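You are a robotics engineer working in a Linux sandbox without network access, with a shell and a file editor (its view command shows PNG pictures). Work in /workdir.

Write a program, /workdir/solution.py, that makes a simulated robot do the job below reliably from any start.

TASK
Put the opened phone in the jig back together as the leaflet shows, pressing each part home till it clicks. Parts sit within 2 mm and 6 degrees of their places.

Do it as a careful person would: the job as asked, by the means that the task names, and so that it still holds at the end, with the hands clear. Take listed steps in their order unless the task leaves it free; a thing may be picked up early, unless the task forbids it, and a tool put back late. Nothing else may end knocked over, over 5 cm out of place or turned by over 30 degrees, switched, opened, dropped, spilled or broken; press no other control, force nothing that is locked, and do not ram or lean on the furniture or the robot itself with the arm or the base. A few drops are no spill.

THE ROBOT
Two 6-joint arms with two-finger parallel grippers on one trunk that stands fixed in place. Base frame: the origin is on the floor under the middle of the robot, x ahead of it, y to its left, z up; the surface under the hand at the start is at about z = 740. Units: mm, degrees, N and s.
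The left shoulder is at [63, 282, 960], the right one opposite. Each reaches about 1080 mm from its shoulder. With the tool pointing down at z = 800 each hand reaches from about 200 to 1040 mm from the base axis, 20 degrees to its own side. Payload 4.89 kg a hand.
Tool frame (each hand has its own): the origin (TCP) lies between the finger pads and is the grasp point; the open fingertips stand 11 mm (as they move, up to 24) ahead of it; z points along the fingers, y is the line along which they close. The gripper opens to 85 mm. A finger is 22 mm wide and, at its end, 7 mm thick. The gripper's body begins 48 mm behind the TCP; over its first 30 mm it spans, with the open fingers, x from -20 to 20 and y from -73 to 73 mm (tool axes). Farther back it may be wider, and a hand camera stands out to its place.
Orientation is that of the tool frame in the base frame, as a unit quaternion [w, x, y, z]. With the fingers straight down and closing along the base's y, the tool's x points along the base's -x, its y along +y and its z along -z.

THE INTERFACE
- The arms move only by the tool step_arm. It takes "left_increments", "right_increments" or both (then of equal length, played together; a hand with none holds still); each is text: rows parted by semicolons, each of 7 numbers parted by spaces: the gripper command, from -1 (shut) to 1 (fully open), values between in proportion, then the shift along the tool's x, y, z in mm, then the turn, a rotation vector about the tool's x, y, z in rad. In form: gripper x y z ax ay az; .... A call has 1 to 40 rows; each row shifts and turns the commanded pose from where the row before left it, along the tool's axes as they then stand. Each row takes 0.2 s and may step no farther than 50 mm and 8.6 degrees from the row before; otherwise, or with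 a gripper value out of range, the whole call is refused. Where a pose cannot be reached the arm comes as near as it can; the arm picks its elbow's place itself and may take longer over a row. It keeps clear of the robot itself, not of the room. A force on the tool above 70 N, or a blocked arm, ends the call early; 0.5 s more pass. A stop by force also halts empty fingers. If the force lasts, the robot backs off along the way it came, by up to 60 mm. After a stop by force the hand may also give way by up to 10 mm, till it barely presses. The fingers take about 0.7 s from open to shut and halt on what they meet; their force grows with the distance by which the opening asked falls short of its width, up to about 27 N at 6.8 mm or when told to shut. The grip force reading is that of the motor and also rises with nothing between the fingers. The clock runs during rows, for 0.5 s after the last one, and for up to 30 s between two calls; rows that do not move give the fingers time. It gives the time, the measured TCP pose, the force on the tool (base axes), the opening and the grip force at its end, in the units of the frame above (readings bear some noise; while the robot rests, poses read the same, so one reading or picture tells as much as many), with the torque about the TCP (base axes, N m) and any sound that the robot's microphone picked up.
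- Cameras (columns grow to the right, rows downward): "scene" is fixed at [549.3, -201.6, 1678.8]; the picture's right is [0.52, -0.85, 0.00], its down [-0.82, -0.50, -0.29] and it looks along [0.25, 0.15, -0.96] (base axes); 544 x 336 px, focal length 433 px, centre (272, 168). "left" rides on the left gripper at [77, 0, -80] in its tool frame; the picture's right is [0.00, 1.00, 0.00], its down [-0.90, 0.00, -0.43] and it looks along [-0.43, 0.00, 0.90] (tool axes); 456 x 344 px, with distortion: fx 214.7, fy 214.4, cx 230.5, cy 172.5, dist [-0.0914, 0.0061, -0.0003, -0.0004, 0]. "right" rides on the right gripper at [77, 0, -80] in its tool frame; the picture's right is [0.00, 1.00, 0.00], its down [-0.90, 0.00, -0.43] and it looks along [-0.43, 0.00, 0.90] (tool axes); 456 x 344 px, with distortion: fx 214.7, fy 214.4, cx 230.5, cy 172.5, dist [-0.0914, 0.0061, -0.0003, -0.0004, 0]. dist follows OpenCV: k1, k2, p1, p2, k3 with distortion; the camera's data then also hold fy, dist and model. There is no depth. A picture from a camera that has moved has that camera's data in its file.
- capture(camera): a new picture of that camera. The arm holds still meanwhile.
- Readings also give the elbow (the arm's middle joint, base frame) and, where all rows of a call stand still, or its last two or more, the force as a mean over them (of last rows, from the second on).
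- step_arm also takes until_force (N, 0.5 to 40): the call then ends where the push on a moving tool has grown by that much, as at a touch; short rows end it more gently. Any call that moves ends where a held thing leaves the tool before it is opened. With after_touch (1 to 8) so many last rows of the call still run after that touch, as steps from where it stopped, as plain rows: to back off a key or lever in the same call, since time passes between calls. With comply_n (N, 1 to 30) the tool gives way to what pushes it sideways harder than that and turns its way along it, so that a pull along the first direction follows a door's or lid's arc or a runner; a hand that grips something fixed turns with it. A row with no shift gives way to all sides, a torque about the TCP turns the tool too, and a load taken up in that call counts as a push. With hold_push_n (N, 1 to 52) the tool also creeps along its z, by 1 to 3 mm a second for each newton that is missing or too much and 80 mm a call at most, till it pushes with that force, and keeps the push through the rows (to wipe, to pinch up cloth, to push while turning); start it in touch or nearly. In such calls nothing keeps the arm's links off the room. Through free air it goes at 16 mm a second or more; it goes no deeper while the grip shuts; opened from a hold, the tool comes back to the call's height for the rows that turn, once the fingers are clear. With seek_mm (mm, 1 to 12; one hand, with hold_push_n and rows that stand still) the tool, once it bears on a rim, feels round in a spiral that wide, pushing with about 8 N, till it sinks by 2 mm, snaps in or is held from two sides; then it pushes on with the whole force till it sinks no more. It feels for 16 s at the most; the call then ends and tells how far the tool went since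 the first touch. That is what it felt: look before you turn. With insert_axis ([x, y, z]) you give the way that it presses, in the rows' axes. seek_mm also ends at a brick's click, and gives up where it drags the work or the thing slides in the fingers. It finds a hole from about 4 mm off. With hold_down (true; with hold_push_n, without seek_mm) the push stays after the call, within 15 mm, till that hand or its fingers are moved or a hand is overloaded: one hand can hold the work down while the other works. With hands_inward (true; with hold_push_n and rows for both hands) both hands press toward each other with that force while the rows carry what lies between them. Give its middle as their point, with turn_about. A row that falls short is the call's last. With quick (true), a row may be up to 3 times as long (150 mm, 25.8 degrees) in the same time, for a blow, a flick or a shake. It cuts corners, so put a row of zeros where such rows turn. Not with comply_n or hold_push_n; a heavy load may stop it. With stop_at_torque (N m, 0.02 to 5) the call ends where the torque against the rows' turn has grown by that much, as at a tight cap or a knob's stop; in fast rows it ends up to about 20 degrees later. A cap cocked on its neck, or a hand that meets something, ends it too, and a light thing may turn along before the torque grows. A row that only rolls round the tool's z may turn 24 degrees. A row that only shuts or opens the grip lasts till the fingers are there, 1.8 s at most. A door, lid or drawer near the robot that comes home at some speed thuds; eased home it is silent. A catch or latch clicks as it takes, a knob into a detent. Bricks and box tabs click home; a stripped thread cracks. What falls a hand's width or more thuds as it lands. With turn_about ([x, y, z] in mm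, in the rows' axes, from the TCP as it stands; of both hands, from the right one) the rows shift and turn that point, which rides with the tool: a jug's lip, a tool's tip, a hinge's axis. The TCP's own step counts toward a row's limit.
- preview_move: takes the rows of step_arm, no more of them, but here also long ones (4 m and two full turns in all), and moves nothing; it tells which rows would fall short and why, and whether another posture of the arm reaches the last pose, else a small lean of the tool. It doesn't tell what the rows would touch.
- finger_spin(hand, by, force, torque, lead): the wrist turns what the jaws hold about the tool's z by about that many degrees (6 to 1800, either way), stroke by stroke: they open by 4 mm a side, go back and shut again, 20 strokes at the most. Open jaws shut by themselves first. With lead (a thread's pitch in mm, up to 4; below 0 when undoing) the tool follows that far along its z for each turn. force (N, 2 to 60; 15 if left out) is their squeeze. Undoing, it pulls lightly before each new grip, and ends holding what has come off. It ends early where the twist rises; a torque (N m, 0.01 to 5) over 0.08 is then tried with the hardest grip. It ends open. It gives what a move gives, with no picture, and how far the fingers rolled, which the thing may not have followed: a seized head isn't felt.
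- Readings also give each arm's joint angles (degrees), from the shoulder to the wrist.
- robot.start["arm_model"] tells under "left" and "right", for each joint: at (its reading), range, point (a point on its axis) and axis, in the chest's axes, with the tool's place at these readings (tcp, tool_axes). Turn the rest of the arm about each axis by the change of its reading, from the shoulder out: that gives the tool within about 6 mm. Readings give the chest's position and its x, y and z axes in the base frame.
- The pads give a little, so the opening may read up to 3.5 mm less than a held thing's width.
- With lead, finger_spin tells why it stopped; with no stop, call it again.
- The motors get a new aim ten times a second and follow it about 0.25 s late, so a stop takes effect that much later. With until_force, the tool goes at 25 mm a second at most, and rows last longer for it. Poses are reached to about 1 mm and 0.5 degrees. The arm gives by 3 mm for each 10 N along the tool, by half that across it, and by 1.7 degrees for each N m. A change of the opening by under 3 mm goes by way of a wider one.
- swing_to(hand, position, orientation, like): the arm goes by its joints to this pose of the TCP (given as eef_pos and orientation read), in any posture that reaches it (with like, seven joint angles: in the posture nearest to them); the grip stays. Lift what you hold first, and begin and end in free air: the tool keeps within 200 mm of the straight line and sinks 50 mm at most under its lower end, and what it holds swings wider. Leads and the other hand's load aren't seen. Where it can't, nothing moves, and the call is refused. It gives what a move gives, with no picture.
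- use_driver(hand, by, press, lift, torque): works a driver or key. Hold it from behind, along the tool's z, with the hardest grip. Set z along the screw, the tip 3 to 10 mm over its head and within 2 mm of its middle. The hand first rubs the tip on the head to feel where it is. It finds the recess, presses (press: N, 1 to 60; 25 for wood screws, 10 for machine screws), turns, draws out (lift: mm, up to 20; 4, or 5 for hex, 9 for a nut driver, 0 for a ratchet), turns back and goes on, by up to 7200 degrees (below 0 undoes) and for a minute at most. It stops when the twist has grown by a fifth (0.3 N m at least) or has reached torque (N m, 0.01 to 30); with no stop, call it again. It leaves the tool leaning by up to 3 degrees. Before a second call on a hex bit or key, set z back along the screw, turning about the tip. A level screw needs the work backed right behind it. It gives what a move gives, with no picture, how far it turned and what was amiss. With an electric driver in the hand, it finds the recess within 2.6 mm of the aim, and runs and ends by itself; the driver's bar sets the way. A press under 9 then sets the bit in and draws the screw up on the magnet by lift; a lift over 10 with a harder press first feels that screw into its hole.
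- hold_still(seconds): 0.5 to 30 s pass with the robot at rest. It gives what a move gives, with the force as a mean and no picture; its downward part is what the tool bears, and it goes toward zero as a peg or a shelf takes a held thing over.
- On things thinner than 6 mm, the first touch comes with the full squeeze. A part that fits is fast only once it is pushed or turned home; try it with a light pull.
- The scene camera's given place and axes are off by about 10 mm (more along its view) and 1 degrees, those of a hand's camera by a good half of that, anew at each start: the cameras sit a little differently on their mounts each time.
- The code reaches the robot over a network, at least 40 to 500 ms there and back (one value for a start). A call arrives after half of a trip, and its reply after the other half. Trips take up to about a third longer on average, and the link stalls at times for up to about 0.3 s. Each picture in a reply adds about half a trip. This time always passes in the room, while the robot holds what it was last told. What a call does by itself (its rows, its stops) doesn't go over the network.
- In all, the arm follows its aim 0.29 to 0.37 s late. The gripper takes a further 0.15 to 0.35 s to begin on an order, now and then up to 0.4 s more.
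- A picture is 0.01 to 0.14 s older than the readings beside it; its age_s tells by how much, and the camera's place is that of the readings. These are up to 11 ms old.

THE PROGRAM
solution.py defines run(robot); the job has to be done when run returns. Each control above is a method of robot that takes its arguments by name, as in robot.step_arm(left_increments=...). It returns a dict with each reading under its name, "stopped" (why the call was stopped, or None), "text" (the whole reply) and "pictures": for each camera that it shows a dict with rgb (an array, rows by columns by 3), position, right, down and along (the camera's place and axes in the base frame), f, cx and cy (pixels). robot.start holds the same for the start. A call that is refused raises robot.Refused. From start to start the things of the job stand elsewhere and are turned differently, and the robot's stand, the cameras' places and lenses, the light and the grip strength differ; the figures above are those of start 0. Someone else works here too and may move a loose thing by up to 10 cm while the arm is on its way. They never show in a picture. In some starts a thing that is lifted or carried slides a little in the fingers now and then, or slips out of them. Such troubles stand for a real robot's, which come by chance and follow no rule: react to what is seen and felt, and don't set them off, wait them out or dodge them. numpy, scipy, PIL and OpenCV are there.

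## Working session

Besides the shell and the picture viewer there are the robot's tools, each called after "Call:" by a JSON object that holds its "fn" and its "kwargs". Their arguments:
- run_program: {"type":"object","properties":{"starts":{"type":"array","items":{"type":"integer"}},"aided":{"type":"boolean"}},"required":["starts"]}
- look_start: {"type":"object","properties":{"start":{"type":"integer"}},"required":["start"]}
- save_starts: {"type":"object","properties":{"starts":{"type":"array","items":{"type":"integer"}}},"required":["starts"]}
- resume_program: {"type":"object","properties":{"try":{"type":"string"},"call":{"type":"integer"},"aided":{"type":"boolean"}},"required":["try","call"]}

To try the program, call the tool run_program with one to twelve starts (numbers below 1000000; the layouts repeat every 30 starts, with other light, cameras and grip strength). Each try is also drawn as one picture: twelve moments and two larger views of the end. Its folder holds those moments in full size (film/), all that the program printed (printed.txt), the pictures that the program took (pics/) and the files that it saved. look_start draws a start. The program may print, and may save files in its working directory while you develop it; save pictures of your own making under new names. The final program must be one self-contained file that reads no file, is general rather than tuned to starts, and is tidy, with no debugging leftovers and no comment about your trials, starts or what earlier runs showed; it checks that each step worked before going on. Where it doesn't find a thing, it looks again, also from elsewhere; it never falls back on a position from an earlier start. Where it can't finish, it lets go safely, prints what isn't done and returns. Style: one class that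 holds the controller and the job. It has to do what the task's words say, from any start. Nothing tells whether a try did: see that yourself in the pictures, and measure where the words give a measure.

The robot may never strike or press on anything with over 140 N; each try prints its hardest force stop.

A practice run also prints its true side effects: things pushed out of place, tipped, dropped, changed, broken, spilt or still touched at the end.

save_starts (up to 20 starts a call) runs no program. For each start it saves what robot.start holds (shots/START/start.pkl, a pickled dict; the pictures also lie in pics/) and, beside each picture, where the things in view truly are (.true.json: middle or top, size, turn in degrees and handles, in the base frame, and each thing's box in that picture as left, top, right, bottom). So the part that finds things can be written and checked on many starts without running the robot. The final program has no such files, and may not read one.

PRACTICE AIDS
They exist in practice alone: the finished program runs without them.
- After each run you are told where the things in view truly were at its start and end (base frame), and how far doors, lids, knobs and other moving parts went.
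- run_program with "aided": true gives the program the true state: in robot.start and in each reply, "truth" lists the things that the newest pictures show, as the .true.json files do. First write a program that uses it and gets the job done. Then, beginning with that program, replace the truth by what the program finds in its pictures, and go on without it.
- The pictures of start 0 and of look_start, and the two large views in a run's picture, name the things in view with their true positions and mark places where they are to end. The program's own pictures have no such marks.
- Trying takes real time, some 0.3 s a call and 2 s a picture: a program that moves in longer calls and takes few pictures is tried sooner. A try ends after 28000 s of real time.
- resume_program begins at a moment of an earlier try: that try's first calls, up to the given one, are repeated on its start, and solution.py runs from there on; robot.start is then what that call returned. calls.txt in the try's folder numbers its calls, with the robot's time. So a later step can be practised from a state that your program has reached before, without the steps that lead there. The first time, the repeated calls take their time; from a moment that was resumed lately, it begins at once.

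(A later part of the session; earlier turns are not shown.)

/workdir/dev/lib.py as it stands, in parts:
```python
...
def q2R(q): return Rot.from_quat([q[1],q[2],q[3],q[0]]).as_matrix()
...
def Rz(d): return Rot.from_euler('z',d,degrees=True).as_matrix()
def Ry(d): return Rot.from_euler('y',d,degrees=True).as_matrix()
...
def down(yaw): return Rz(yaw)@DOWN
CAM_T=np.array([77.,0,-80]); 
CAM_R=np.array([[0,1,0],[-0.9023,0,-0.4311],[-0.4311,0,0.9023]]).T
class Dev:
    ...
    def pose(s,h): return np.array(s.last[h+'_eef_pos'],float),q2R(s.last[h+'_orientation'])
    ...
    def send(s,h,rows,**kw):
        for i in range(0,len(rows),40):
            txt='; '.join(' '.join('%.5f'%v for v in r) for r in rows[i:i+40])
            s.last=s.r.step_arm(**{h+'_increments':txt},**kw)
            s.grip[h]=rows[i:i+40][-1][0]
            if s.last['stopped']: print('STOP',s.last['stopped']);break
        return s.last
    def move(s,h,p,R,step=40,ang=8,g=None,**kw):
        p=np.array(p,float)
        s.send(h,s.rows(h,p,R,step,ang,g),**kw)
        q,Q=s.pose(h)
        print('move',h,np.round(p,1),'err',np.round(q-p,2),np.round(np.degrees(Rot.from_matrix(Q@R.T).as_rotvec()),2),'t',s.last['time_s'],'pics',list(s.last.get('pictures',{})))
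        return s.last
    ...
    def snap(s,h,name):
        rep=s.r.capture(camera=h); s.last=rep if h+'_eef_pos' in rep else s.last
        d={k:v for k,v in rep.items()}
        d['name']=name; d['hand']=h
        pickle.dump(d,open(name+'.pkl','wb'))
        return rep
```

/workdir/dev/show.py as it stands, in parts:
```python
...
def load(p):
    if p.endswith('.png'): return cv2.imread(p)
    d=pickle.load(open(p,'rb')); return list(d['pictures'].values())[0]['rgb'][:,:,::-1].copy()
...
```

View /workdir/tmp/a.png

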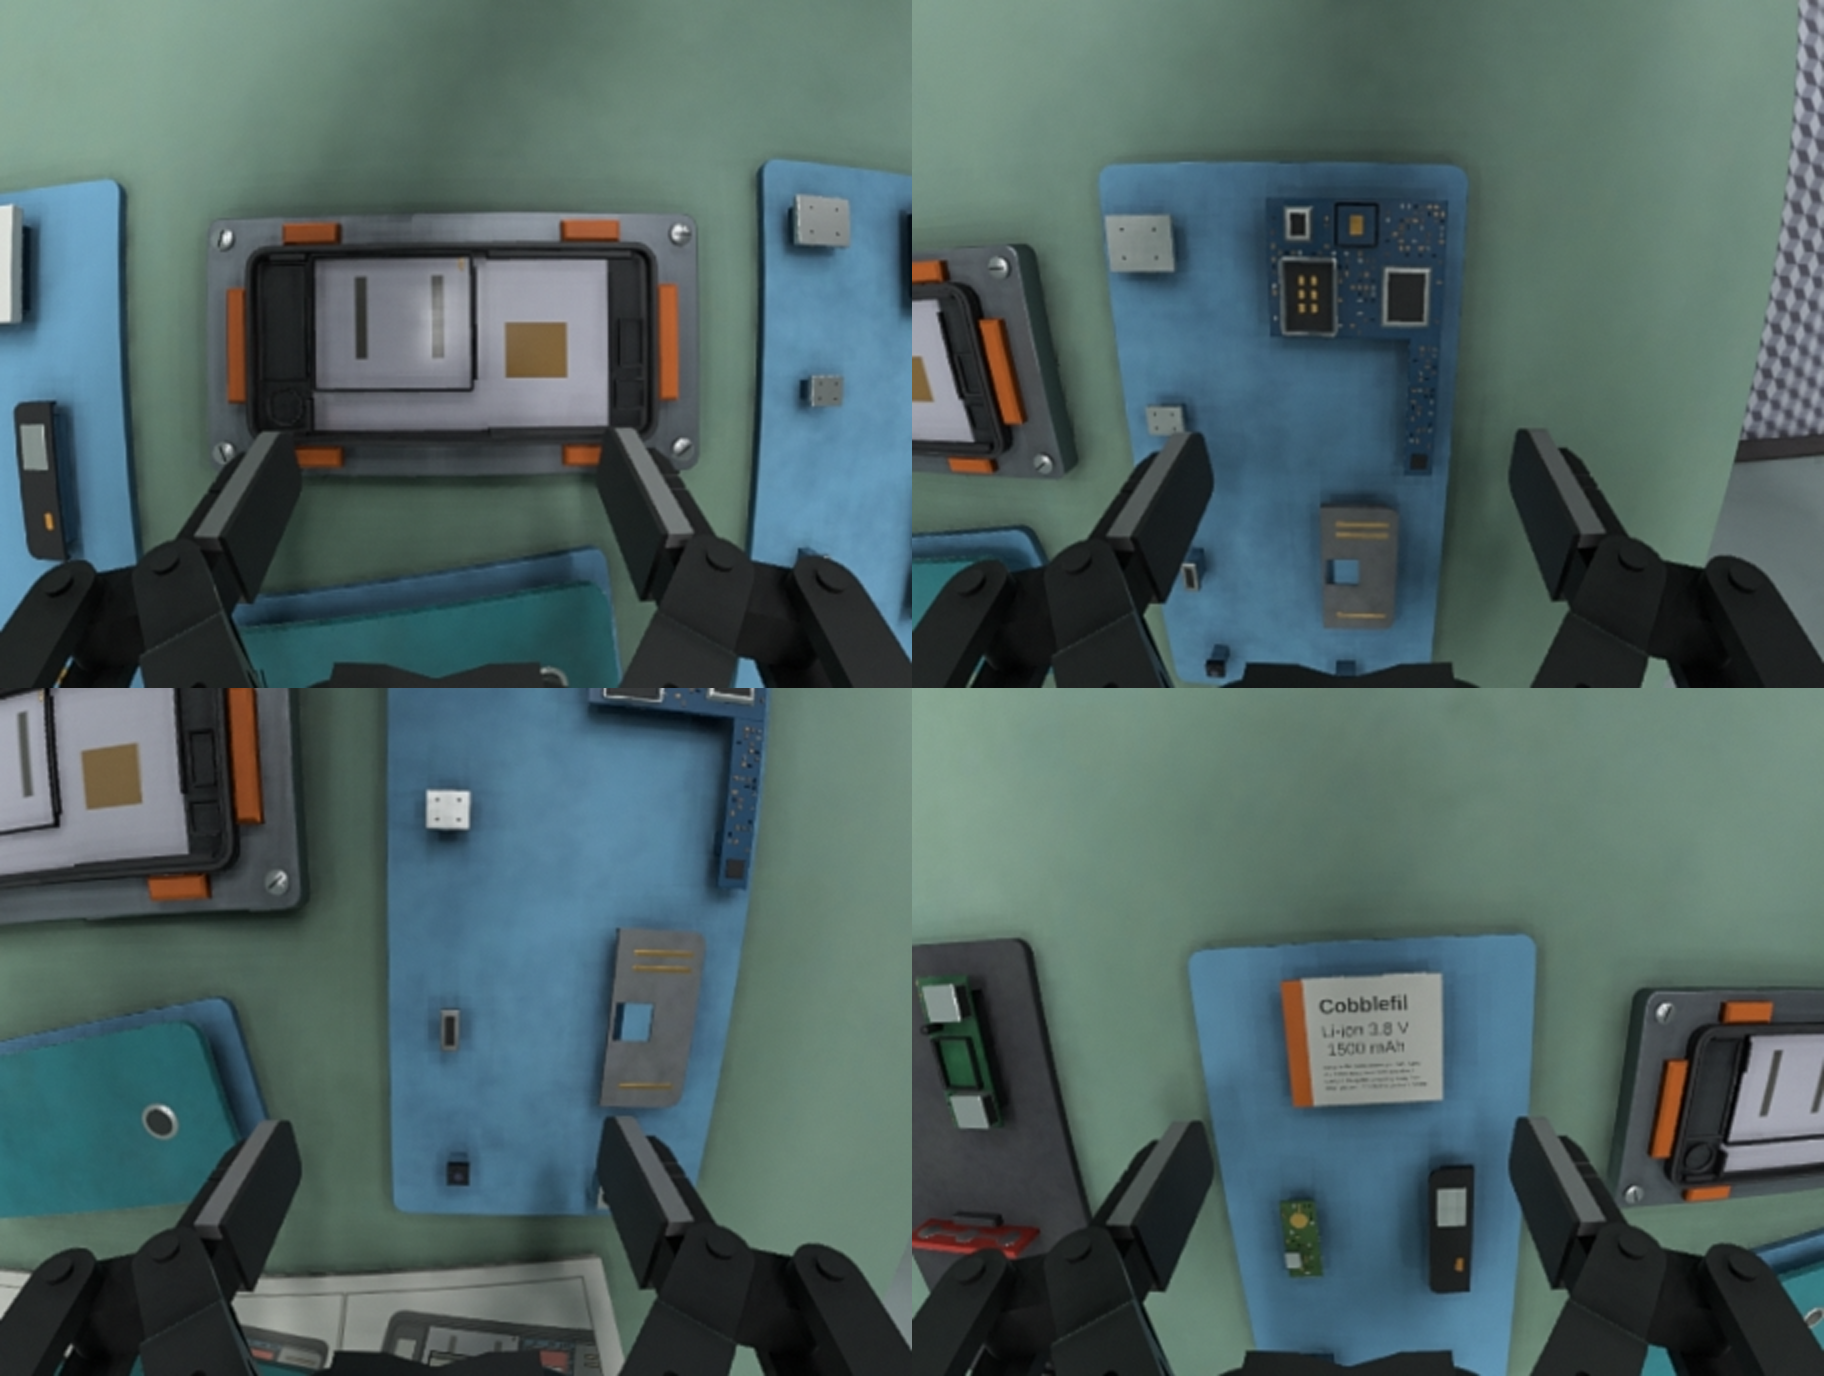

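View /workdir/runs/004_start0/film.png

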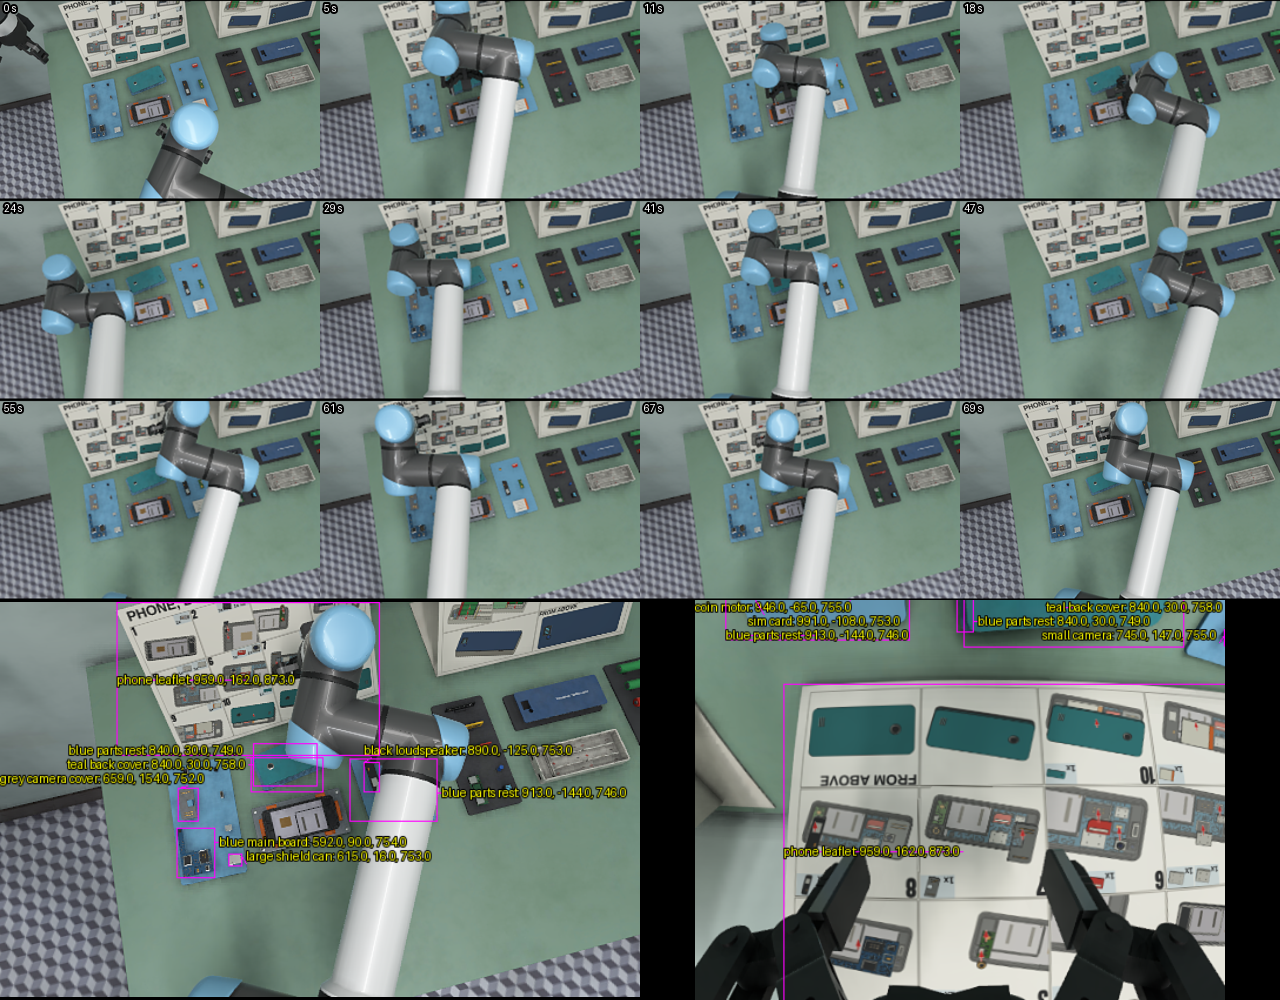

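```bash
cd /workdir; cat >> dev/lib.py <<'EOF'
def stretch(h,p,R):
    """distance shoulder-wrist1 needed (max 817)"""
    s=-1 if h=='right' else 1
    w=np.array(p,float)-242*R[:,2]-np.array([60,420*s,960])
    r=np.hypot(w[0],w[1]); a=np.arctan2(w[1],w[0])+s*np.arcsin(133/r)
    f=np.array([np.cos(a),np.sin(a),0]); n=np.array([-np.sin(a),np.cos(a),0])
    a5=np.cross(R[:,2],n); a5/=np.linalg.norm(a5)
    w1=w-100*a5
    return np.hypot(w1@f,w1[2])
EOF
python3 - <<'EOF'
import sys; sys.path.insert(0,'/workdir/dev')
from lib import *
import json
for k in range(30):
    s=pickle.load(open(f'/workdir/shots/{k}/start.pkl','rb'))
    th={}
    for c in ['scene','left','right']:
        for t in json.load(open(f'/workdir/shots/{k}/pics/000_{c}.true.json'))['things']: th[t['name']]=t
    out=[]
    for n in ['sim card','green port board','black loudspeaker','teal back cover','large camera']:
        t=th[n] if n in th else None
        if t: 
            p=np.array(t['centre'])+[0,0,22]
            out.append('%s %d/%d'%(n.split()[-2][:4],stretch('right',p,down(0)),stretch('left',p,down(0))))
    t=th['sim card'];p=np.array(t['centre'])+[0,0,22]
    need=[]
    for yy in (0,90):
        for a in range(0,60):
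            if stretch('right',p,down(t['yaw']+yy)@Ry(-a))<808: break
        need.append(a)
    pp=s['pictures']['right']
    print(k,out,'tilt',need,pp['f'],pp['fy'],pp['cx'],pp['cy'],pp['dist'][:2],s['pictures']['scene']['f'])
print(stretch('right',[645.9,-219.2,1006.4],down(0)), np.hypot(np.hypot(560.8-60,-356.6+420),288.6))
print(stretch('right',[803.8,41.3,803.7],down(45)@Ry(-10)),stretch('right',[803.8,41.3,803.7],down(45)@Ry(10)))
EOF
```

```text
0 ['sim 874/963', 'port 801/944', 'blac 772/885', 'back 793/764', 'larg 787/578'] tilt [59, 19] 214.7 214.4 230.5 172.5 [-0.0914  0.0061] 433.3
1 ['sim 826/964', 'port 754/948', 'blac 723/888', 'back 792/777', 'larg 706/467'] tilt [9, 5] 214.7 214.4 230.5 172.5 [-0.0914  0.0061] 445.3
2 ['sim 875/985', 'port 803/969', 'blac 772/909', 'back 793/789', 'larg 723/528'] tilt [59, 20] 214.7 214.4 230.5 172.5 [-0.0914  0.0061] 379.4
3 ['sim 827/946', 'port 765/947', 'blac 724/887', 'back 766/703', 'larg 737/496'] tilt [8, 6] 214.7 214.4 230.5 172.5 [-0.0914  0.0061] 457.2
4 ['sim 880/998', 'port 803/967', 'blac 781/910', 'back 795/746', 'larg 760/541'] tilt [59, 20] 214.7 214.4 230.5 172.5 [-0.0914  0.0061] 461.6
5 ['sim 833/966', 'port 758/944', 'blac 732/884', 'back 813/776', 'larg 662/465'] tilt [16, 7] 214.7 214.4 230.5 172.5 [-0.0914  0.0061] 368.2
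6 ['sim 805/939', 'port 731/923', 'blac 703/863', 'back 773/739', 'larg 752/518'] tilt [0, 0] 214.7 214.4 230.5 172.5 [-0.0914  0.0061] 344.4
7 ['sim 880/988', 'port 808/968', 'blac 779/909', 'back 806/793', 'larg 718/497'] tilt [59, 21] 214.7 214.4 230.5 172.5 [-0.0914  0.0061] 461.6
8 ['sim 858/978', 'port 780/946', 'blac 760/888', 'back 771/735', 'larg 722/545'] tilt [59, 13] 214.7 214.4 230.5 172.5 [-0.0914  0.0061] 461.6
9 ['sim 816/952', 'port 754/954', 'blac 714/894', 'back 784/757', 'larg 778/560'] tilt [4, 3] 214.7 214.4 230.5 172.5 [-0.0914  0.0061] 409.8
10 ['sim 802/953', 'port 723/922', 'blac 705/864', 'back 793/753', 'larg 738/534'] tilt [0, 0] 214.7 214.4 230.5 172.5 [-0.0914  0.0061] 409.4
11 ['sim 834/988', 'port 755/956', 'blac 735/900', 'back 760/708', 'larg 654/523'] tilt [21, 7] 214.7 214.4 230.5 172.5 [-0.0914  0.0061] 363.3
12 ['sim 856/988', 'port 780/964', 'blac 755/906', 'back 796/704', 'larg 675/463'] tilt [38, 13] 214.7 214.4 230.5 172.5 [-0.0914  0.0061] 450.1
13 ['sim 817/936', 'port 757/941', 'blac 714/881', 'back 772/742', 'larg 754/547'] tilt [4, 3] 214.7 214.4 230.5 172.5 [-0.0914  0.0061] 380.5
14 ['sim 819/958', 'port 742/933', 'blac 720/875', 'back 778/759', 'larg 672/493'] tilt [8, 3] 214.7 214.4 230.5 172.5 [-0.0914  0.0061] 392.0
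15 ['sim 806/959', 'port 738/950', 'blac 702/890', 'back 773/773', 'larg 671/479'] tilt [0, 0] 214.7 214.4 230.5 172.5 [-0.0914  0.0061] 346.2
16 ['sim 894/958', 'port 822/940', 'blac 792/881', 'back 826/776', 'larg 710/470'] tilt [59, 26] 214.7 214.4 230.5 172.5 [-0.0914  0.0061] 461.6
17 ['sim 801/936', 'port 734/932', 'blac 697/872', 'back 845/844', 'larg 819/595'] tilt [0, 0] 214.7 214.4 230.5 172.5 [-0.0914  0.0061] 409.6
18 ['sim 795/926', 'port 735/932', 'blac 692/872', 'back 772/742', 'larg 781/541'] tilt [0, 0] 214.7 214.4 230.5 172.5 [-0.0914  0.0061] 451.1
19 ['sim 854/943', 'port 792/946', 'blac 751/886', 'back 790/758', 'larg 718/531'] tilt [18, 16] 214.7 214.4 230.5 172.5 [-0.0914  0.0061] 379.6
20 ['sim 867/958', 'port 798/945', 'blac 764/885', 'back 771/733', 'larg 707/463'] tilt [33, 18] 214.7 214.4 230.5 172.5 [-0.0914  0.0061] 443.9
21 ['sim 847/978', 'port 773/958', 'blac 745/899', 'back 795/780', 'larg 708/518'] tilt [24, 11] 214.7 214.4 230.5 172.5 [-0.0914  0.0061] 371.3
22 ['sim 809/978', 'port 734/956', 'blac 707/897', 'back 782/738', 'larg 695/474'] tilt [1, 1] 214.7 214.4 230.5 172.5 [-0.0914  0.0061] 442.1
23 ['sim 828/974', 'port 752/950', 'blac 727/890', 'back 784/727'] tilt [14, 6] 214.7 214.4 230.5 172.5 [-0.0914  0.0061] 345.2
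24 ['sim 841/967', 'port 774/958', 'blac 738/897', 'back 783/733', 'larg 741/522'] tilt [15, 10] 214.7 214.4 230.5 172.5 [-0.0914  0.0061] 461.0
25 ['sim 891/1001', 'port 816/976', 'blac 790/917', 'back 819/798', 'larg 788/561'] tilt [59, 24] 214.7 214.4 230.5 172.5 [-0.0914  0.0061] 455.0
26 ['sim 827/990', 'port 750/963', 'blac 727/905', 'back 806/770', 'larg 782/534'] tilt [13, 5] 214.7 214.4 230.5 172.5 [-0.0914  0.0061] 455.6
27 ['sim 830/972', 'port 751/939', 'blac 734/883', 'back 802/759', 'larg 707/539'] tilt [22, 6] 214.7 214.4 230.5 172.5 [-0.0914  0.0061] 383.1
28 ['sim 824/934', 'port 760/934', 'blac 721/874', 'back 793/721', 'larg 750/483'] tilt [7, 5] 214.7 214.4 230.5 172.5 [-0.0914  0.0061] 456.0
29 ['sim 846/971', 'port 773/953', 'blac 744/893', 'back 786/784', 'larg 774/524'] tilt [22, 11] 214.7 214.4 230.5 172.5 [-0.0914  0.0061] 417.2
581.4670630103661 581.4724069119703
727.997658249094 813.778536695124
```

```bash
cd /workdir; cat > dev/e2.py <<'EOF'
def run(robot):
    d=Dev(robot)
    T={t['name']:t for t in robot.start['truth']}
    h='right'
    H=np.array(T['open handset']['centre'])
    d.move('left',[450,450,1050],down(0))
    def show(tag):
        L=d.last; print(tag,L['time_s'],L[h+'_eef_pos'],L[h+'_orientation'],L[h+'_ft_force'],L[h+'_opening'],L[h+'_grasp_force'],L['stopped'])
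    d.move(h,[620,-260,800],down(0))
    for i in range(4):
        d.send(h,[[1,0,0,0,0,0,0]]); show('zero')
    d.last=robot.hold_still(seconds=2); show('hold'); print(d.last['text'])
    for st in [0.2]*5+[-0.2]*5+[1,1,-1,-1,5,-5]:
        d.send(h,[[1,st,0,0,0,0,0]]); show('x %g'%st)
    for st in [0.3]*4+[-0.3]*4:
        d.send(h,[[1,0,st,0,0,0,0]]); show('y %g'%st)
    for st in [0.3]*4+[-0.3]*4:
        d.send(h,[[1,0,0,st,0,0,0]]); show('z %g'%st)
    for g in [1,0.8,0.6,0.4,0.2,0,-0.2,-0.4,-0.6,-0.8,-0.9,-1]:
        d.move(h,[620,-260,770],down(0),g=g)
        d.send(h,[[g,0,0,0,0,0,0]]*3); show('g %g'%g)
        d.snap(h,'open%+.1f'%g)
        p,R=d.pose(h)
        d.send(h,[[g,0,0,1,0,0,0]]*25,until_force=3); show('  touch')
        d.send(h,[[g,0,0,0,0,0,0]]*3); show('  rest')
        if g==1: print(d.last['text'])
    d.send(h,[[-1,0,0,0.5,0,0,0]]+[[-1,0,0,0,0,0,0]]*3); show('  push')
    d.send(h,[[-1,0,0,1,0,0,0]]+[[-1,0,0,0,0,0,0]]*3); show('  push')
    d.send(h,[[-1,0,0,2,0,0,0]]+[[-1,0,0,0,0,0,0]]*3); show('  push')
    d.move(h,[620,-260,830],down(0),g=1)
    k=0
    for yaw in [-135,-90,-45,0,45,90,135]:
        for tilt,back in [(0,0),(20,0),(-20,35)]:
            R=down(yaw)@Ry(tilt)
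            z=800 if tilt>=0 else 790
            p0=np.array([0,0,z]); c=p0+R@CAM_T; a=R@CAM_R@np.array([0,-0.15 if tilt>=0 else -0.45,1])
            hit=c+a*(754-c[2])/a[2]
            p=p0+H-hit
            if stretch(h,p,R)>810: continue
            d.move(h,p,R); d.send(h,[[1,0,0,0,0,0,0]]*2); st=d.last
            rep=d.snap(h,'hv%02d'%k); pickle.dump(st,open('hv%02d_st.pkl'%k,'wb')); k+=1
EOF
cat dev/lib.py dev/e2.py > solution.py
```

```text
(no output)
```

Call:
{"fn": "run_program", "kwargs": {"starts": [0], "aided": true}}

```text
start 0: the program ran to its end; ended at 271 s after 166 calls; force stops 0; side effects: none; picture: runs/005_start0/film.png
truly, at the start (base frame, mm): earpiece middle [708.0, 107.0, 755.0], turned -47.0 degrees; green port board middle [933.0, -166.0, 755.0], turned -43.0 degrees; blue main board middle [592.0, 90.0, 754.0], turned 43.0 degrees; large shield can middle [615.0, 16.0, 753.0], turned -47.0 degrees; small shield can middle [659.0, 59.0, 753.0], turned -47.0 degrees; large camera middle [711.0, 195.0, 755.0], turned -47.0 degrees; sim card middle [991.0, -108.0, 753.0], turned -43.0 degrees; grey camera cover middle [659.0, 154.0, 752.0], turned -47.0 degrees; black loudspeaker middle [890.0, -125.0, 753.0], turned -43.0 degrees; orange-tipped battery middle [855.0, -206.0, 756.0], turned 137.0 degrees; teal back cover middle [840.0, 30.0, 758.0], turned -36.0 degrees; open handset middle [742.0, -50.0, 754.0], turned -45.0 degrees; blue parts rest middle [653.0, 111.0, 746.0], turned -47.0 degrees; phone leaflet middle [959.0, 162.0, 873.0], turned -40.0 degrees; blue parts rest middle [913.0, -144.0, 746.0], turned -43.0 degrees; blue parts rest middle [840.0, 30.0, 749.0], turned -36.0 degrees
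truly, at the end (base frame, mm): earpiece middle [708.0, 107.0, 755.0], turned -47.0 degrees; small camera middle [745.0, 147.0, 755.0], turned -47.0 degrees; green port board middle [933.0, -166.0, 755.0], turned -43.0 degrees; blue main board middle [592.0, 90.0, 754.0], turned 43.0 degrees; large shield can middle [615.0, 16.0, 753.0], turned -47.0 degrees; small shield can middle [659.0, 59.0, 753.0], turned -47.0 degrees; large camera middle [711.0, 195.0, 755.0], turned -47.0 degrees; sim card middle [991.0, -108.0, 753.0], turned -43.0 degrees; grey camera cover middle [659.0, 154.0, 752.0], turned -47.0 degrees; black loudspeaker middle [890.0, -125.0, 753.0], turned -43.0 degrees; orange-tipped battery middle [855.0, -206.0, 756.0], turned 137.0 degrees; teal back cover middle [840.0, 30.0, 758.0], turned -36.0 degrees; open handset middle [742.0, -50.0, 754.0], turned -45.0 degrees; blue parts rest middle [653.0, 111.0, 746.0], turned -47.0 degrees; blue parts rest middle [840.0, 30.0, 749.0], turned -36.0 degrees; blue parts rest middle [913.0, -144.0, 746.0], turned -43.0 degrees
opped in row 10 (right hand): the force on the tool changed by as much as was asked; the commanded pose now lies on the row's line, as far along as the tool got
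  rest 168.5 [619.8, -259.9, 764.0] [0.0, 0.0, 1.0, 0.0] [-0.3, -0.3, -0.6] 0.4 21.6 None
  push 170.4 [619.8, -259.9, 764.0] [0.0, 0.0, 1.0, 0.0] [0.0, 0.6, 0.9] 0.4 21.6 None
  push 172.3 [619.8, -259.9, 764.0] [0.0, 0.0, 1.0, 0.0] [-0.6, -0.7, 2.7] 0.4 22.1 None
  push 174.3 [619.8, -259.9, 763.9] [0.0, 0.0, 1.0, 0.0] [-2.0, -0.2, 7.5] 0.4 22.1 None
move right [ 620. -260.  830.] err [-1.7  0.  -4.5] [ 0.   -0.23  0.  ] t 176.4 pics []
move right [714.8 -77.2 800. ] err [ 2.3 -0.6 -0.3] [-0.11  0.57 -0.23] t 180.9 pics []
move right [704.7 -87.3 800. ] err [-1.43  0.17  0.5 ] [ 0.23 -0.36 -0.07] t 184.9 pics []
move right [694.9 -97.1 790. ] err [ 1.61 -0.09 -0.2 ] [-0.02  0.2   0.03] t 189.5 pics []
move right [742.  -88.5 800. ] err [ 0.2  -0.04  0.7 ] [-0.16 -0.16  0.16] t 194.2 pics []
move right [ 742.  -102.7  800. ] err [ 0.4   0.01 -0.1 ] [-0.13  0.15  0.11] t 198.0 pics []
move right [ 742.  -116.6  790. ] err [-0.1  -0.48  0.1 ] [ 0.38 -0.27 -0.12] t 202.3 pics []
move right [769.2 -77.2 800. ] err [ 0.4  1.5 -1.1] [ 0.32 -0.13  0.23] t 207.0 pics []
move right [779.3 -87.3 800. ] err [-0.77 -1.03  1.3 ] [-0.04 -0.06  0.25] t 211.2 pics []
move right [789.1 -97.1 790. ] err [-0.41  0.81 -0.4 ] [-0.11  0.47 -0.08] t 215.5 pics []
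move right [780.5 -50.  800. ] err [ 0.54  0.   -0.5 ] [ 0.23 -0.34  0.11] t 220.1 pics []
move right [794.7 -50.  800. ] err [ 0.19 -0.6   0.4 ] [-0.45  0.17  0.08] t 224.1 pics []
move right [808.6 -50.  790. ] err [-0.02 -0.7   0.1 ] [ 0.36 -0.04 -0.05] t 228.8 pics []
move right [769.2 -22.8 800. ] err [0.5 0.7 0.5] [ 0.11  0.04 -0.33] t 233.7 pics []
move right [779.3 -12.7 800. ] err [-1.37 -0.47  0.1 ] [-0.2  -0.02 -0.07] t 237.7 pics []
move right [789.1  -2.9 790. ] err [ 0.59  1.69 -0.4 ] [-0.14 -0.15  0.12] t 242.2 pics []
move right [742.  -11.5 800. ] err [ 0.   -0.86  0.4 ] [ 0.32 -0.16  0.32] t 246.9 pics []
move right [742.    2.7 800. ] err [-0.4   0.09  1.  ] [-0.04  0.    0.  ] t 250.8 pics []
move right [742.   16.6 790. ] err [ 1.5  -0.52 -0.9 ] [-0.13 -0.01  0.08] t 255.3 pics []
move right [714.8 -22.8 800. ] err [-1.   0.5  0.3] [0.19 0.17 0.23] t 260.1 pics []
move right [704.7 -12.7 800. ] err [0.57 0.43 0.3 ] [-0.09 -0.17 -0.26] t 264.0 pics []
move right [694.9  -2.9 790. ] err [ 0.01 -0.71  0.  ] [-0.32 -0.05  0.03] t 268.6 pics []
```

```bash
cd /workdir; r=$(ls -d runs/* | tail -1); grep -v -E '^(left|chest|right_(elbow|joint|moment|ori|eef|open|grasp))' $r/printed.txt | grep -v '^move' | cut -c1-170
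```

```text
zero 6.0 [619.9, -260.2, 800.0] [0.0, 0.0, 1.0, 0.0] [0.2, 0.7, 0.3] 84.9 0.0 None
zero 7.2 [619.9, -260.2, 799.9] [0.0, 0.0, 1.0, 0.0] [-0.1, 0.4, -0.4] 84.9 0.0 None
zero 8.6 [619.9, -260.2, 799.9] [0.0, 0.0, 1.0, 0.0] [-0.4, 0.0, 0.2] 84.9 0.0 None
zero 9.8 [619.9, -260.2, 799.9] [0.0, 0.0, 1.0, 0.0] [-0.7, -0.5, -0.9] 84.9 0.0 None
hold 12.8 [619.9, -260.2, 799.9] [0.0, 0.0, 1.0, 0.0] [-0.2, -0.3, -0.5] 84.9 0.1 None
time_s: 12.8
right_ft_force: [-0.2, -0.3, -0.5]
right_mean force: [0.12, -0.11, -0.03]
x 0.2 14.1 [619.9, -260.2, 799.9] [0.0, 0.0, 1.0, 0.0] [-0.2, -1.3, -0.4] 84.9 0.0 None
x 0.2 15.4 [619.9, -260.2, 799.9] [0.0, 0.0, 1.0, 0.0] [1.3, -0.2, 0.4] 84.9 0.0 None
x 0.2 16.7 [619.9, -260.2, 799.9] [0.0, 0.0, 1.0, 0.0] [-0.4, -0.2, -0.4] 84.9 0.0 None
x 0.2 18.1 [619.9, -260.2, 799.9] [0.0, 0.0, 1.0, 0.0] [-0.3, 1.0, -0.3] 84.9 0.0 None
x 0.2 19.3 [619.9, -260.2, 799.9] [0.0, 0.0, 1.0, 0.0] [0.2, 0.7, -0.1] 84.9 0.0 None
x -0.2 20.7 [619.9, -260.2, 799.9] [0.0, 0.0, 1.0, 0.0] [0.6, 0.1, 0.4] 84.9 0.1 None
x -0.2 22.0 [619.9, -260.2, 799.9] [0.0, 0.0, 1.0, 0.0] [-0.6, 0.0, 0.5] 84.9 0.1 None
x -0.2 23.3 [620.7, -259.8, 800.9] [0.0, 0.0, 1.0, 0.0] [0.6, 0.1, -0.2] 84.9 0.1 None
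x -0.2 24.6 [620.7, -259.7, 799.9] [0.0, 0.0, 1.0, 0.0] [0.6, 0.3, 0.0] 84.9 0.1 None
x -0.2 25.9 [620.7, -259.7, 800.0] [0.0, 0.0, 1.0, 0.0] [0.1, 0.5, 0.5] 84.9 0.0 None
x 1 27.2 [619.3, -259.5, 799.9] [0.0, 0.0, 1.0, 0.0] [0.4, 0.5, -0.7] 84.9 0.1 None
x 1 28.5 [618.5, -260.0, 800.1] [0.0, 0.0, 1.0, 0.0] [-0.2, 0.2, -0.6] 84.9 0.0 None
x -1 29.8 [619.2, -259.7, 799.9] [0.0, 0.0, 1.0, 0.0] [0.3, 0.7, 0.1] 84.9 0.0 None
x -1 31.1 [620.6, -259.9, 799.9] [0.0, 0.0, 1.0, 0.0] [0.6, -0.3, 0.2] 84.9 0.2 None
x 5 32.5 [615.8, -260.1, 800.1] [0.0, 0.0, 1.0, 0.0] [0.3, 0.8, -0.2] 84.9 0.0 None
x -5 33.7 [620.9, -260.7, 799.7] [0.0, 0.0, 1.0, 0.0] [-0.6, 0.0, 0.0] 84.9 0.1 None
y 0.3 35.0 [621.0, -260.7, 799.8] [0.0, 0.0, 1.0, 0.0] [-0.3, -0.1, 0.4] 84.9 0.0 None
y 0.3 36.3 [620.3, -259.7, 800.0] [0.0, 0.0, 1.0, 0.0] [-0.4, -0.5, -0.6] 84.9 0.0 None
y 0.3 37.5 [620.9, -258.5, 799.8] [0.0, 0.0, 1.0, 0.0] [-0.3, 0.2, 0.1] 84.9 0.2 None
y 0.3 38.9 [620.9, -258.7, 799.8] [0.0, 0.0, 1.0, 0.0] [-1.1, 0.1, 0.2] 84.9 0.0 None
y -0.3 40.2 [620.9, -258.7, 799.8] [0.0, 0.0, 1.0, 0.0] [0.1, -0.8, -0.8] 84.9 0.0 None
y -0.3 41.5 [620.9, -258.7, 799.8] [0.0, 0.0, 1.0, 0.0] [-0.6, 0.0, 0.7] 84.9 0.0 None
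y -0.3 42.8 [620.4, -260.2, 799.7] [0.0, 0.0, 1.0, 0.0] [-0.2, 0.9, -0.6] 84.9 0.2 None
y -0.3 44.1 [620.4, -260.2, 799.7] [0.0, 0.0, 1.0, 0.0] [0.8, 1.0, -0.4] 84.9 0.1 None
z 0.3 45.4 [620.4, -260.2, 799.7] [0.0, 0.0, 1.0, 0.0] [-0.5, 0.5, 0.1] 84.9 0.1 None
z 0.3 46.7 [620.4, -260.2, 799.7] [0.0, 0.0, 1.0, 0.0] [0.2, -0.4, 0.1] 84.9 0.1 None
z 0.3 48.0 [619.7, -259.5, 798.8] [0.0, 0.0, 1.0, 0.0] [0.0, 0.2, 0.9] 84.9 0.1 None
z 0.3 49.3 [619.8, -259.6, 799.0] [0.0, 0.0, 1.0, 0.0] [-0.2, 0.2, 0.1] 84.9 0.1 None
z -0.3 50.6 [619.8, -259.6, 799.0] [0.0, 0.0, 1.0, 0.0] [0.1, 0.8, -0.4] 84.9 0.0 None
z -0.3 52.0 [620.1, -259.5, 799.9] [0.0, 0.0, 1.0, 0.0] [-0.7, -0.2, -0.7] 84.9 0.1 None
z -0.3 53.3 [620.1, -259.5, 799.9] [0.0, 0.0, 1.0, 0.0] [0.2, -0.5, 0.1] 84.9 0.0 None
z -0.3 54.7 [620.1, -259.5, 799.9] [0.0, 0.0, 1.0, 0.0] [-0.2, -0.6, 1.0] 84.9 0.1 None
g 1 57.7 [619.9, -261.0, 771.1] [0.0, 0.0, 1.0, 0.0] [-0.2, -0.2, -0.3] 84.9 0.1 None
STOP stopped in row 22 (right hand): the force on the tool changed by as much as was asked; the commanded pose now lies on the row's line, as far along as the tool got
  touch 63.9 [620.5, -260.6, 750.8] [0.0, 0.0, 1.0, 0.0] [0.7, -0.1, -0.1] 84.9 0.0 stopped in row 22 (right hand): the force on the tool changed by as much as was asked;
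  rest 65.6 [620.5, -260.6, 750.8] [0.0, 0.0, 1.0, 0.0] [0.1, 0.8, -0.2] 84.9 0.3 None
time_s: 65.6
right_ft_force: [0.1, 0.8, -0.2]
right_mean force: [0.07, 0.03, 0.45]
right joints allow a turn about the tool's z of: [170.0, -170.0]
g 0.8 69.2 [619.8, -259.7, 770.6] [0.0, 0.0, 1.0, 0.0] [-0.1, 0.5, 0.7] 77.2 0.0 None
STOP stopped in row 19 (right hand): the force on the tool changed by as much as was asked; the commanded pose now lies on the row's line, as far along as the tool got
  touch 74.8 [619.8, -259.1, 754.0] [0.0, 0.0, 1.0, 0.0] [0.4, -0.3, -0.7] 77.2 0.2 stopped in row 19 (right hand): the force on the tool changed by as much as was asked;
  rest 76.5 [619.8, -259.1, 754.0] [0.0, 0.0, 1.0, 0.0] [0.0, 0.2, 0.1] 77.2 0.1 None
g 0.6 80.1 [618.9, -260.6, 770.4] [-0.001, 0.0, 1.0, 0.0] [0.2, -0.6, -0.3] 68.3 0.0 None
STOP stopped in row 15 (right hand): the force on the tool changed by as much as was asked; the commanded pose now lies on the row's line, as far along as the tool got
  touch 84.7 [619.2, -260.5, 756.6] [-0.001, 0.0, 1.0, 0.0] [-0.1, 0.6, -0.1] 68.3 0.1 stopped in row 15 (right hand): the force on the tool changed by as much as was ask
  rest 86.4 [619.3, -260.5, 756.7] [-0.001, 0.0, 1.0, 0.0] [0.8, -0.6, 0.5] 68.3 0.1 None
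g 0.4 90.2 [620.4, -260.1, 770.2] [-0.001, 0.0, 1.0, 0.0] [0.0, -0.2, -0.4] 59.2 0.1 None
STOP stopped in row 14 (right hand): the force on the tool changed by as much as was asked; the commanded pose now lies on the row's line, as far along as the tool got
  touch 94.6 [620.9, -260.3, 759.0] [-0.001, 0.0, 1.0, 0.0] [0.3, -0.5, 1.2] 59.2 0.1 stopped in row 14 (right hand): the force on the tool changed by as much as was aske
  rest 96.3 [620.9, -260.3, 759.0] [0.0, 0.0, 1.0, 0.0] [-0.1, 0.2, -0.6] 59.2 0.1 None
g 0.2 100.0 [619.8, -260.6, 770.1] [-0.001, 0.0, 1.0, 0.0] [0.2, -0.7, 0.0] 51.0 0.1 None
STOP stopped in row 12 (right hand): the force on the tool changed by as much as was asked; the commanded pose now lies on the row's line, as far along as the tool got
  touch 104.1 [619.7, -259.6, 760.8] [-0.001, 0.0, 1.0, 0.0] [-0.5, 0.1, 1.5] 51.0 0.1 stopped in row 12 (right hand): the force on the tool changed by as much as was ask
  rest 105.8 [619.8, -259.6, 760.8] [-0.001, 0.0, 1.0, 0.0] [-0.9, 1.0, -0.1] 51.0 0.0 None
g 0 109.4 [620.1, -260.5, 770.3] [-0.001, 0.0, 1.0, 0.0] [-1.1, 0.7, -0.6] 42.4 0.1 None
STOP stopped in row 10 (right hand): the force on the tool changed by as much as was asked; the commanded pose now lies on the row's line, as far along as the tool got
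  touch 113.3 [619.8, -261.0, 762.1] [0.0, 0.0, 1.0, 0.0] [0.1, -0.2, -0.4] 42.4 0.1 stopped in row 10 (right hand): the force on the tool changed by as much as was asked
  rest 115.0 [619.7, -261.0, 762.1] [-0.001, 0.0, 1.0, 0.0] [-0.3, -0.4, -0.1] 42.4 0.1 None
g -0.2 118.8 [619.9, -259.6, 769.5] [0.003, 0.0, 1.0, 0.003] [-0.6, 0.5, -0.4] 34.4 0.0 None
STOP stopped in row 9 (right hand): the force on the tool changed by as much as was asked; the commanded pose now lies on the row's line, as far along as the tool got
  touch 122.4 [620.1, -259.4, 763.3] [0.003, 0.0, 1.0, 0.002] [0.5, -0.2, 0.4] 34.4 0.3 stopped in row 9 (right hand): the force on the tool changed by as much as was ask
  rest 124.1 [620.1, -259.4, 763.4] [0.003, 0.0, 1.0, 0.003] [0.1, -0.7, 0.1] 34.4 0.0 None
g -0.4 127.7 [619.2, -259.7, 769.1] [0.002, 0.0, 1.0, -0.003] [0.7, 0.6, -0.5] 25.0 0.1 None
STOP stopped in row 9 (right hand): the force on the tool changed by as much as was asked; the commanded pose now lies on the row's line, as far along as the tool got
  touch 131.2 [619.6, -259.9, 764.0] [0.002, 0.0, 1.0, -0.003] [0.0, 0.3, 0.1] 25.0 0.7 stopped in row 9 (right hand): the force on the tool changed by as much as was ask
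  rest 132.9 [619.5, -259.9, 764.0] [0.002, 0.0, 1.0, -0.003] [-0.3, -0.4, -0.2] 25.0 0.1 None
g -0.6 136.6 [620.6, -260.1, 769.4] [-0.001, 0.0, 1.0, 0.0] [0.8, -0.5, -0.5] 17.1 0.1 None
STOP stopped in row 8 (right hand): the force on the tool changed by as much as was asked; the commanded pose now lies on the row's line, as far along as the tool got
  touch 140.0 [620.7, -260.1, 764.1] [-0.001, 0.0, 1.0, 0.0] [0.1, -0.6, 0.0] 17.1 0.0 stopped in row 8 (right hand): the force on the tool changed by as much as was aske
  rest 141.7 [620.8, -260.1, 764.1] [-0.001, 0.0, 1.0, 0.0] [-0.5, 0.0, -0.2] 17.1 0.0 None
g -0.8 145.4 [619.5, -260.1, 770.1] [-0.001, 0.0, 1.0, 0.0] [0.3, -0.1, -0.7] 8.6 0.2 None
STOP stopped in row 8 (right hand): the force on the tool changed by as much as was asked; the commanded pose now lies on the row's line, as far along as the tool got
  touch 148.8 [618.7, -260.2, 764.4] [-0.001, 0.0, 1.0, 0.0] [-0.8, -0.6, 0.6] 8.6 0.1 stopped in row 8 (right hand): the force on the tool changed by as much as was aske
  rest 150.5 [618.7, -260.2, 764.4] [-0.001, 0.0, 1.0, 0.0] [0.4, 0.3, 0.7] 8.6 0.0 None
g -0.9 154.6 [620.5, -259.5, 770.3] [0.0, 0.0, 1.0, 0.0] [0.6, -0.4, -0.6] 5.1 0.0 None
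STOP stopped in row 8 (right hand): the force on the tool changed by as much as was asked; the commanded pose now lies on the row's line, as far along as the tool got
  touch 157.8 [621.0, -259.2, 764.2] [0.0, 0.0, 1.0, 0.0] [0.2, -0.6, 0.4] 5.1 0.1 stopped in row 8 (right hand): the force on the tool changed by as much as was asked; t
  rest 159.5 [620.5, -259.5, 764.1] [0.0, 0.0, 1.0, 0.0] [0.1, 1.0, 0.0] 5.1 0.1 None
g -1 163.3 [620.6, -259.4, 769.8] [0.0, 0.0, 1.0, 0.0] [-0.1, -0.5, 0.6] 0.4 22.1 None
STOP stopped in row 10 (right hand): the force on the tool changed by as much as was asked; the commanded pose now lies on the row's line, as far along as the tool got
  touch 166.8 [619.7, -259.9, 764.0] [0.0, 0.0, 1.0, 0.0] [0.6, 0.4, -0.5] 0.4 21.9 stopped in row 10 (right hand): the force on the tool changed by as much as was asked;
  rest 168.5 [619.8, -259.9, 764.0] [0.0, 0.0, 1.0, 0.0] [-0.3, -0.3, -0.6] 0.4 21.6 None
  push 170.4 [619.8, -259.9, 764.0] [0.0, 0.0, 1.0, 0.0] [0.0, 0.6, 0.9] 0.4 21.6 None
  push 172.3 [619.8, -259.9, 764.0] [0.0, 0.0, 1.0, 0.0] [-0.6, -0.7, 2.7] 0.4 22.1 None
  push 174.3 [619.8, -259.9, 763.9] [0.0, 0.0, 1.0, 0.0] [-2.0, -0.2, 7.5] 0.4 22.1 None
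```

```bash
cd /workdir; cat > dev/vis.py <<'EOF'
import sys; sys.path.insert(0,'/workdir/dev')
from lib import *
import cv2,glob
from scipy.optimize import least_squares
class V:
    def __init__(s,path=None,pic=None):
        if path:
            d=pickle.load(open(path,'rb')); pic=list(d['pictures'].values())[0]; s.truth=d.get('truth')
        s.pic=pic; s.rgb=pic['rgb']; s.c=np.array(pic['position'],float)
        R=np.c_[pic['right'],pic['down'],pic['along']]; u,_,vt=np.linalg.svd(R); s.R=u@vt
        s.k=np.array([pic['f'],pic['fy'],pic['cx'],pic['cy'],*pic['dist'][:4]])
    def pose(s,cal=None):
        if cal is None: return s.c,s.R
        return s.c+s.R@cal[:3], s.R@Rot.from_rotvec(cal[3:6]).as_matrix()
    def proj(s,P,cal=None):
        c,R=s.pose(cal); k=s.k.copy()
        if cal is not None and len(cal)>6: k[:len(cal)-6]+=cal[6:]
        q=(P-c)@R; x=q[...,0]/q[...,2]; y=q[...,1]/q[...,2]; r=x*x+y*y
        f=1+k[4]*r+k[5]*r*r
        xd=x*f+2*k[6]*x*y+k[7]*(r+2*x*x); yd=y*f+k[6]*(r+2*y*y)+2*k[7]*x*y
        return np.stack([k[0]*xd+k[2],k[1]*yd+k[3]],-1)
    def ortho(s,org,yaw,z,ext,res,cal=None):
        xs=np.arange(ext[0],ext[1]+1e-6,1/res); ys=np.arange(ext[3],ext[2]-1e-6,-1/res)
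        X,Y=np.meshgrid(xs,ys); P=np.stack([X,Y,X*0],-1)@Rz(yaw).T+[org[0],org[1],z]
        uv=s.proj(P,cal).astype(np.float32)
        im=cv2.remap(s.rgb,uv[...,0],uv[...,1],cv2.INTER_CUBIC)
        return im,uv
EOF
python3 - <<'EOF'
import sys; sys.path.insert(0,'/workdir/dev')
from vis import *
r='/workdir/runs/005_start0/'
for k in range(0,21,2):
    v=V(r+'hv%02d.pkl'%k); st=pickle.load(open(r+'hv%02d_st.pkl'%k,'rb'))
    p=np.array(st['right_eef_pos']);R=q2R(st['right_orientation'])
    print(np.round(R.T@(v.c-p),2),np.round((R.T@v.R)[:,2],4),np.round((R.T@v.R)[:,0],4))
ims=[V(r+'hv%02d.pkl'%k).ortho([742,-50],-45,752,[-85,85,-48,48],2)[0] for k in range(20)]
cv2.imwrite('/workdir/tmp/a.png',np.vstack([np.hstack(ims[i:i+4]) for i in range(0,20,4)])[:,:,::-1])
EOF
```

```text
[ 7.598e+01 -7.000e-02 -7.961e+01] [-0.4309  0.0011  0.9024] [-4.0e-04  1.0e+00 -1.4e-03]
[ 75.79  -0.55 -79.38] [-0.4287  0.0017  0.9035] [-6.0e-04  1.0e+00 -2.1e-03]
[ 76.34  -0.53 -80.01] [-0.4307  0.0017  0.9025] [-3.0e-04  1.0e+00 -2.1e-03]
[ 77.05  -0.94 -79.83] [-4.323e-01 -9.000e-04  9.017e-01] [-4.e-04  1.e+00  8.e-04]
[ 77.24  -0.94 -79.87] [-4.318e-01  2.000e-04  9.020e-01] [8.e-04 1.e+00 2.e-04]
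[ 77.43  -0.54 -79.7 ] [-0.4307  0.      0.9025] [1.e-04 1.e+00 1.e-04]
[ 77.86   0.26 -79.96] [-0.4305 -0.0016  0.9026] [-3.0e-04  1.0e+00  1.6e-03]
[ 77.73   0.09 -80.1 ] [-0.4291 -0.0014  0.9033] [2.0e-04 1.0e+00 1.7e-03]
[ 77.53   0.3  -79.52] [-0.4297 -0.0011  0.903 ] [1.0e-04 1.0e+00 1.2e-03]
[ 77.07   0.72 -80.14] [-4.283e-01  4.000e-04  9.036e-01] [-3.e-04  1.e+00 -6.e-04]
[ 76.75   0.83 -79.79] [-4.281e-01  2.000e-04  9.037e-01] [1.3e-03 1.0e+00 3.0e-04]
```

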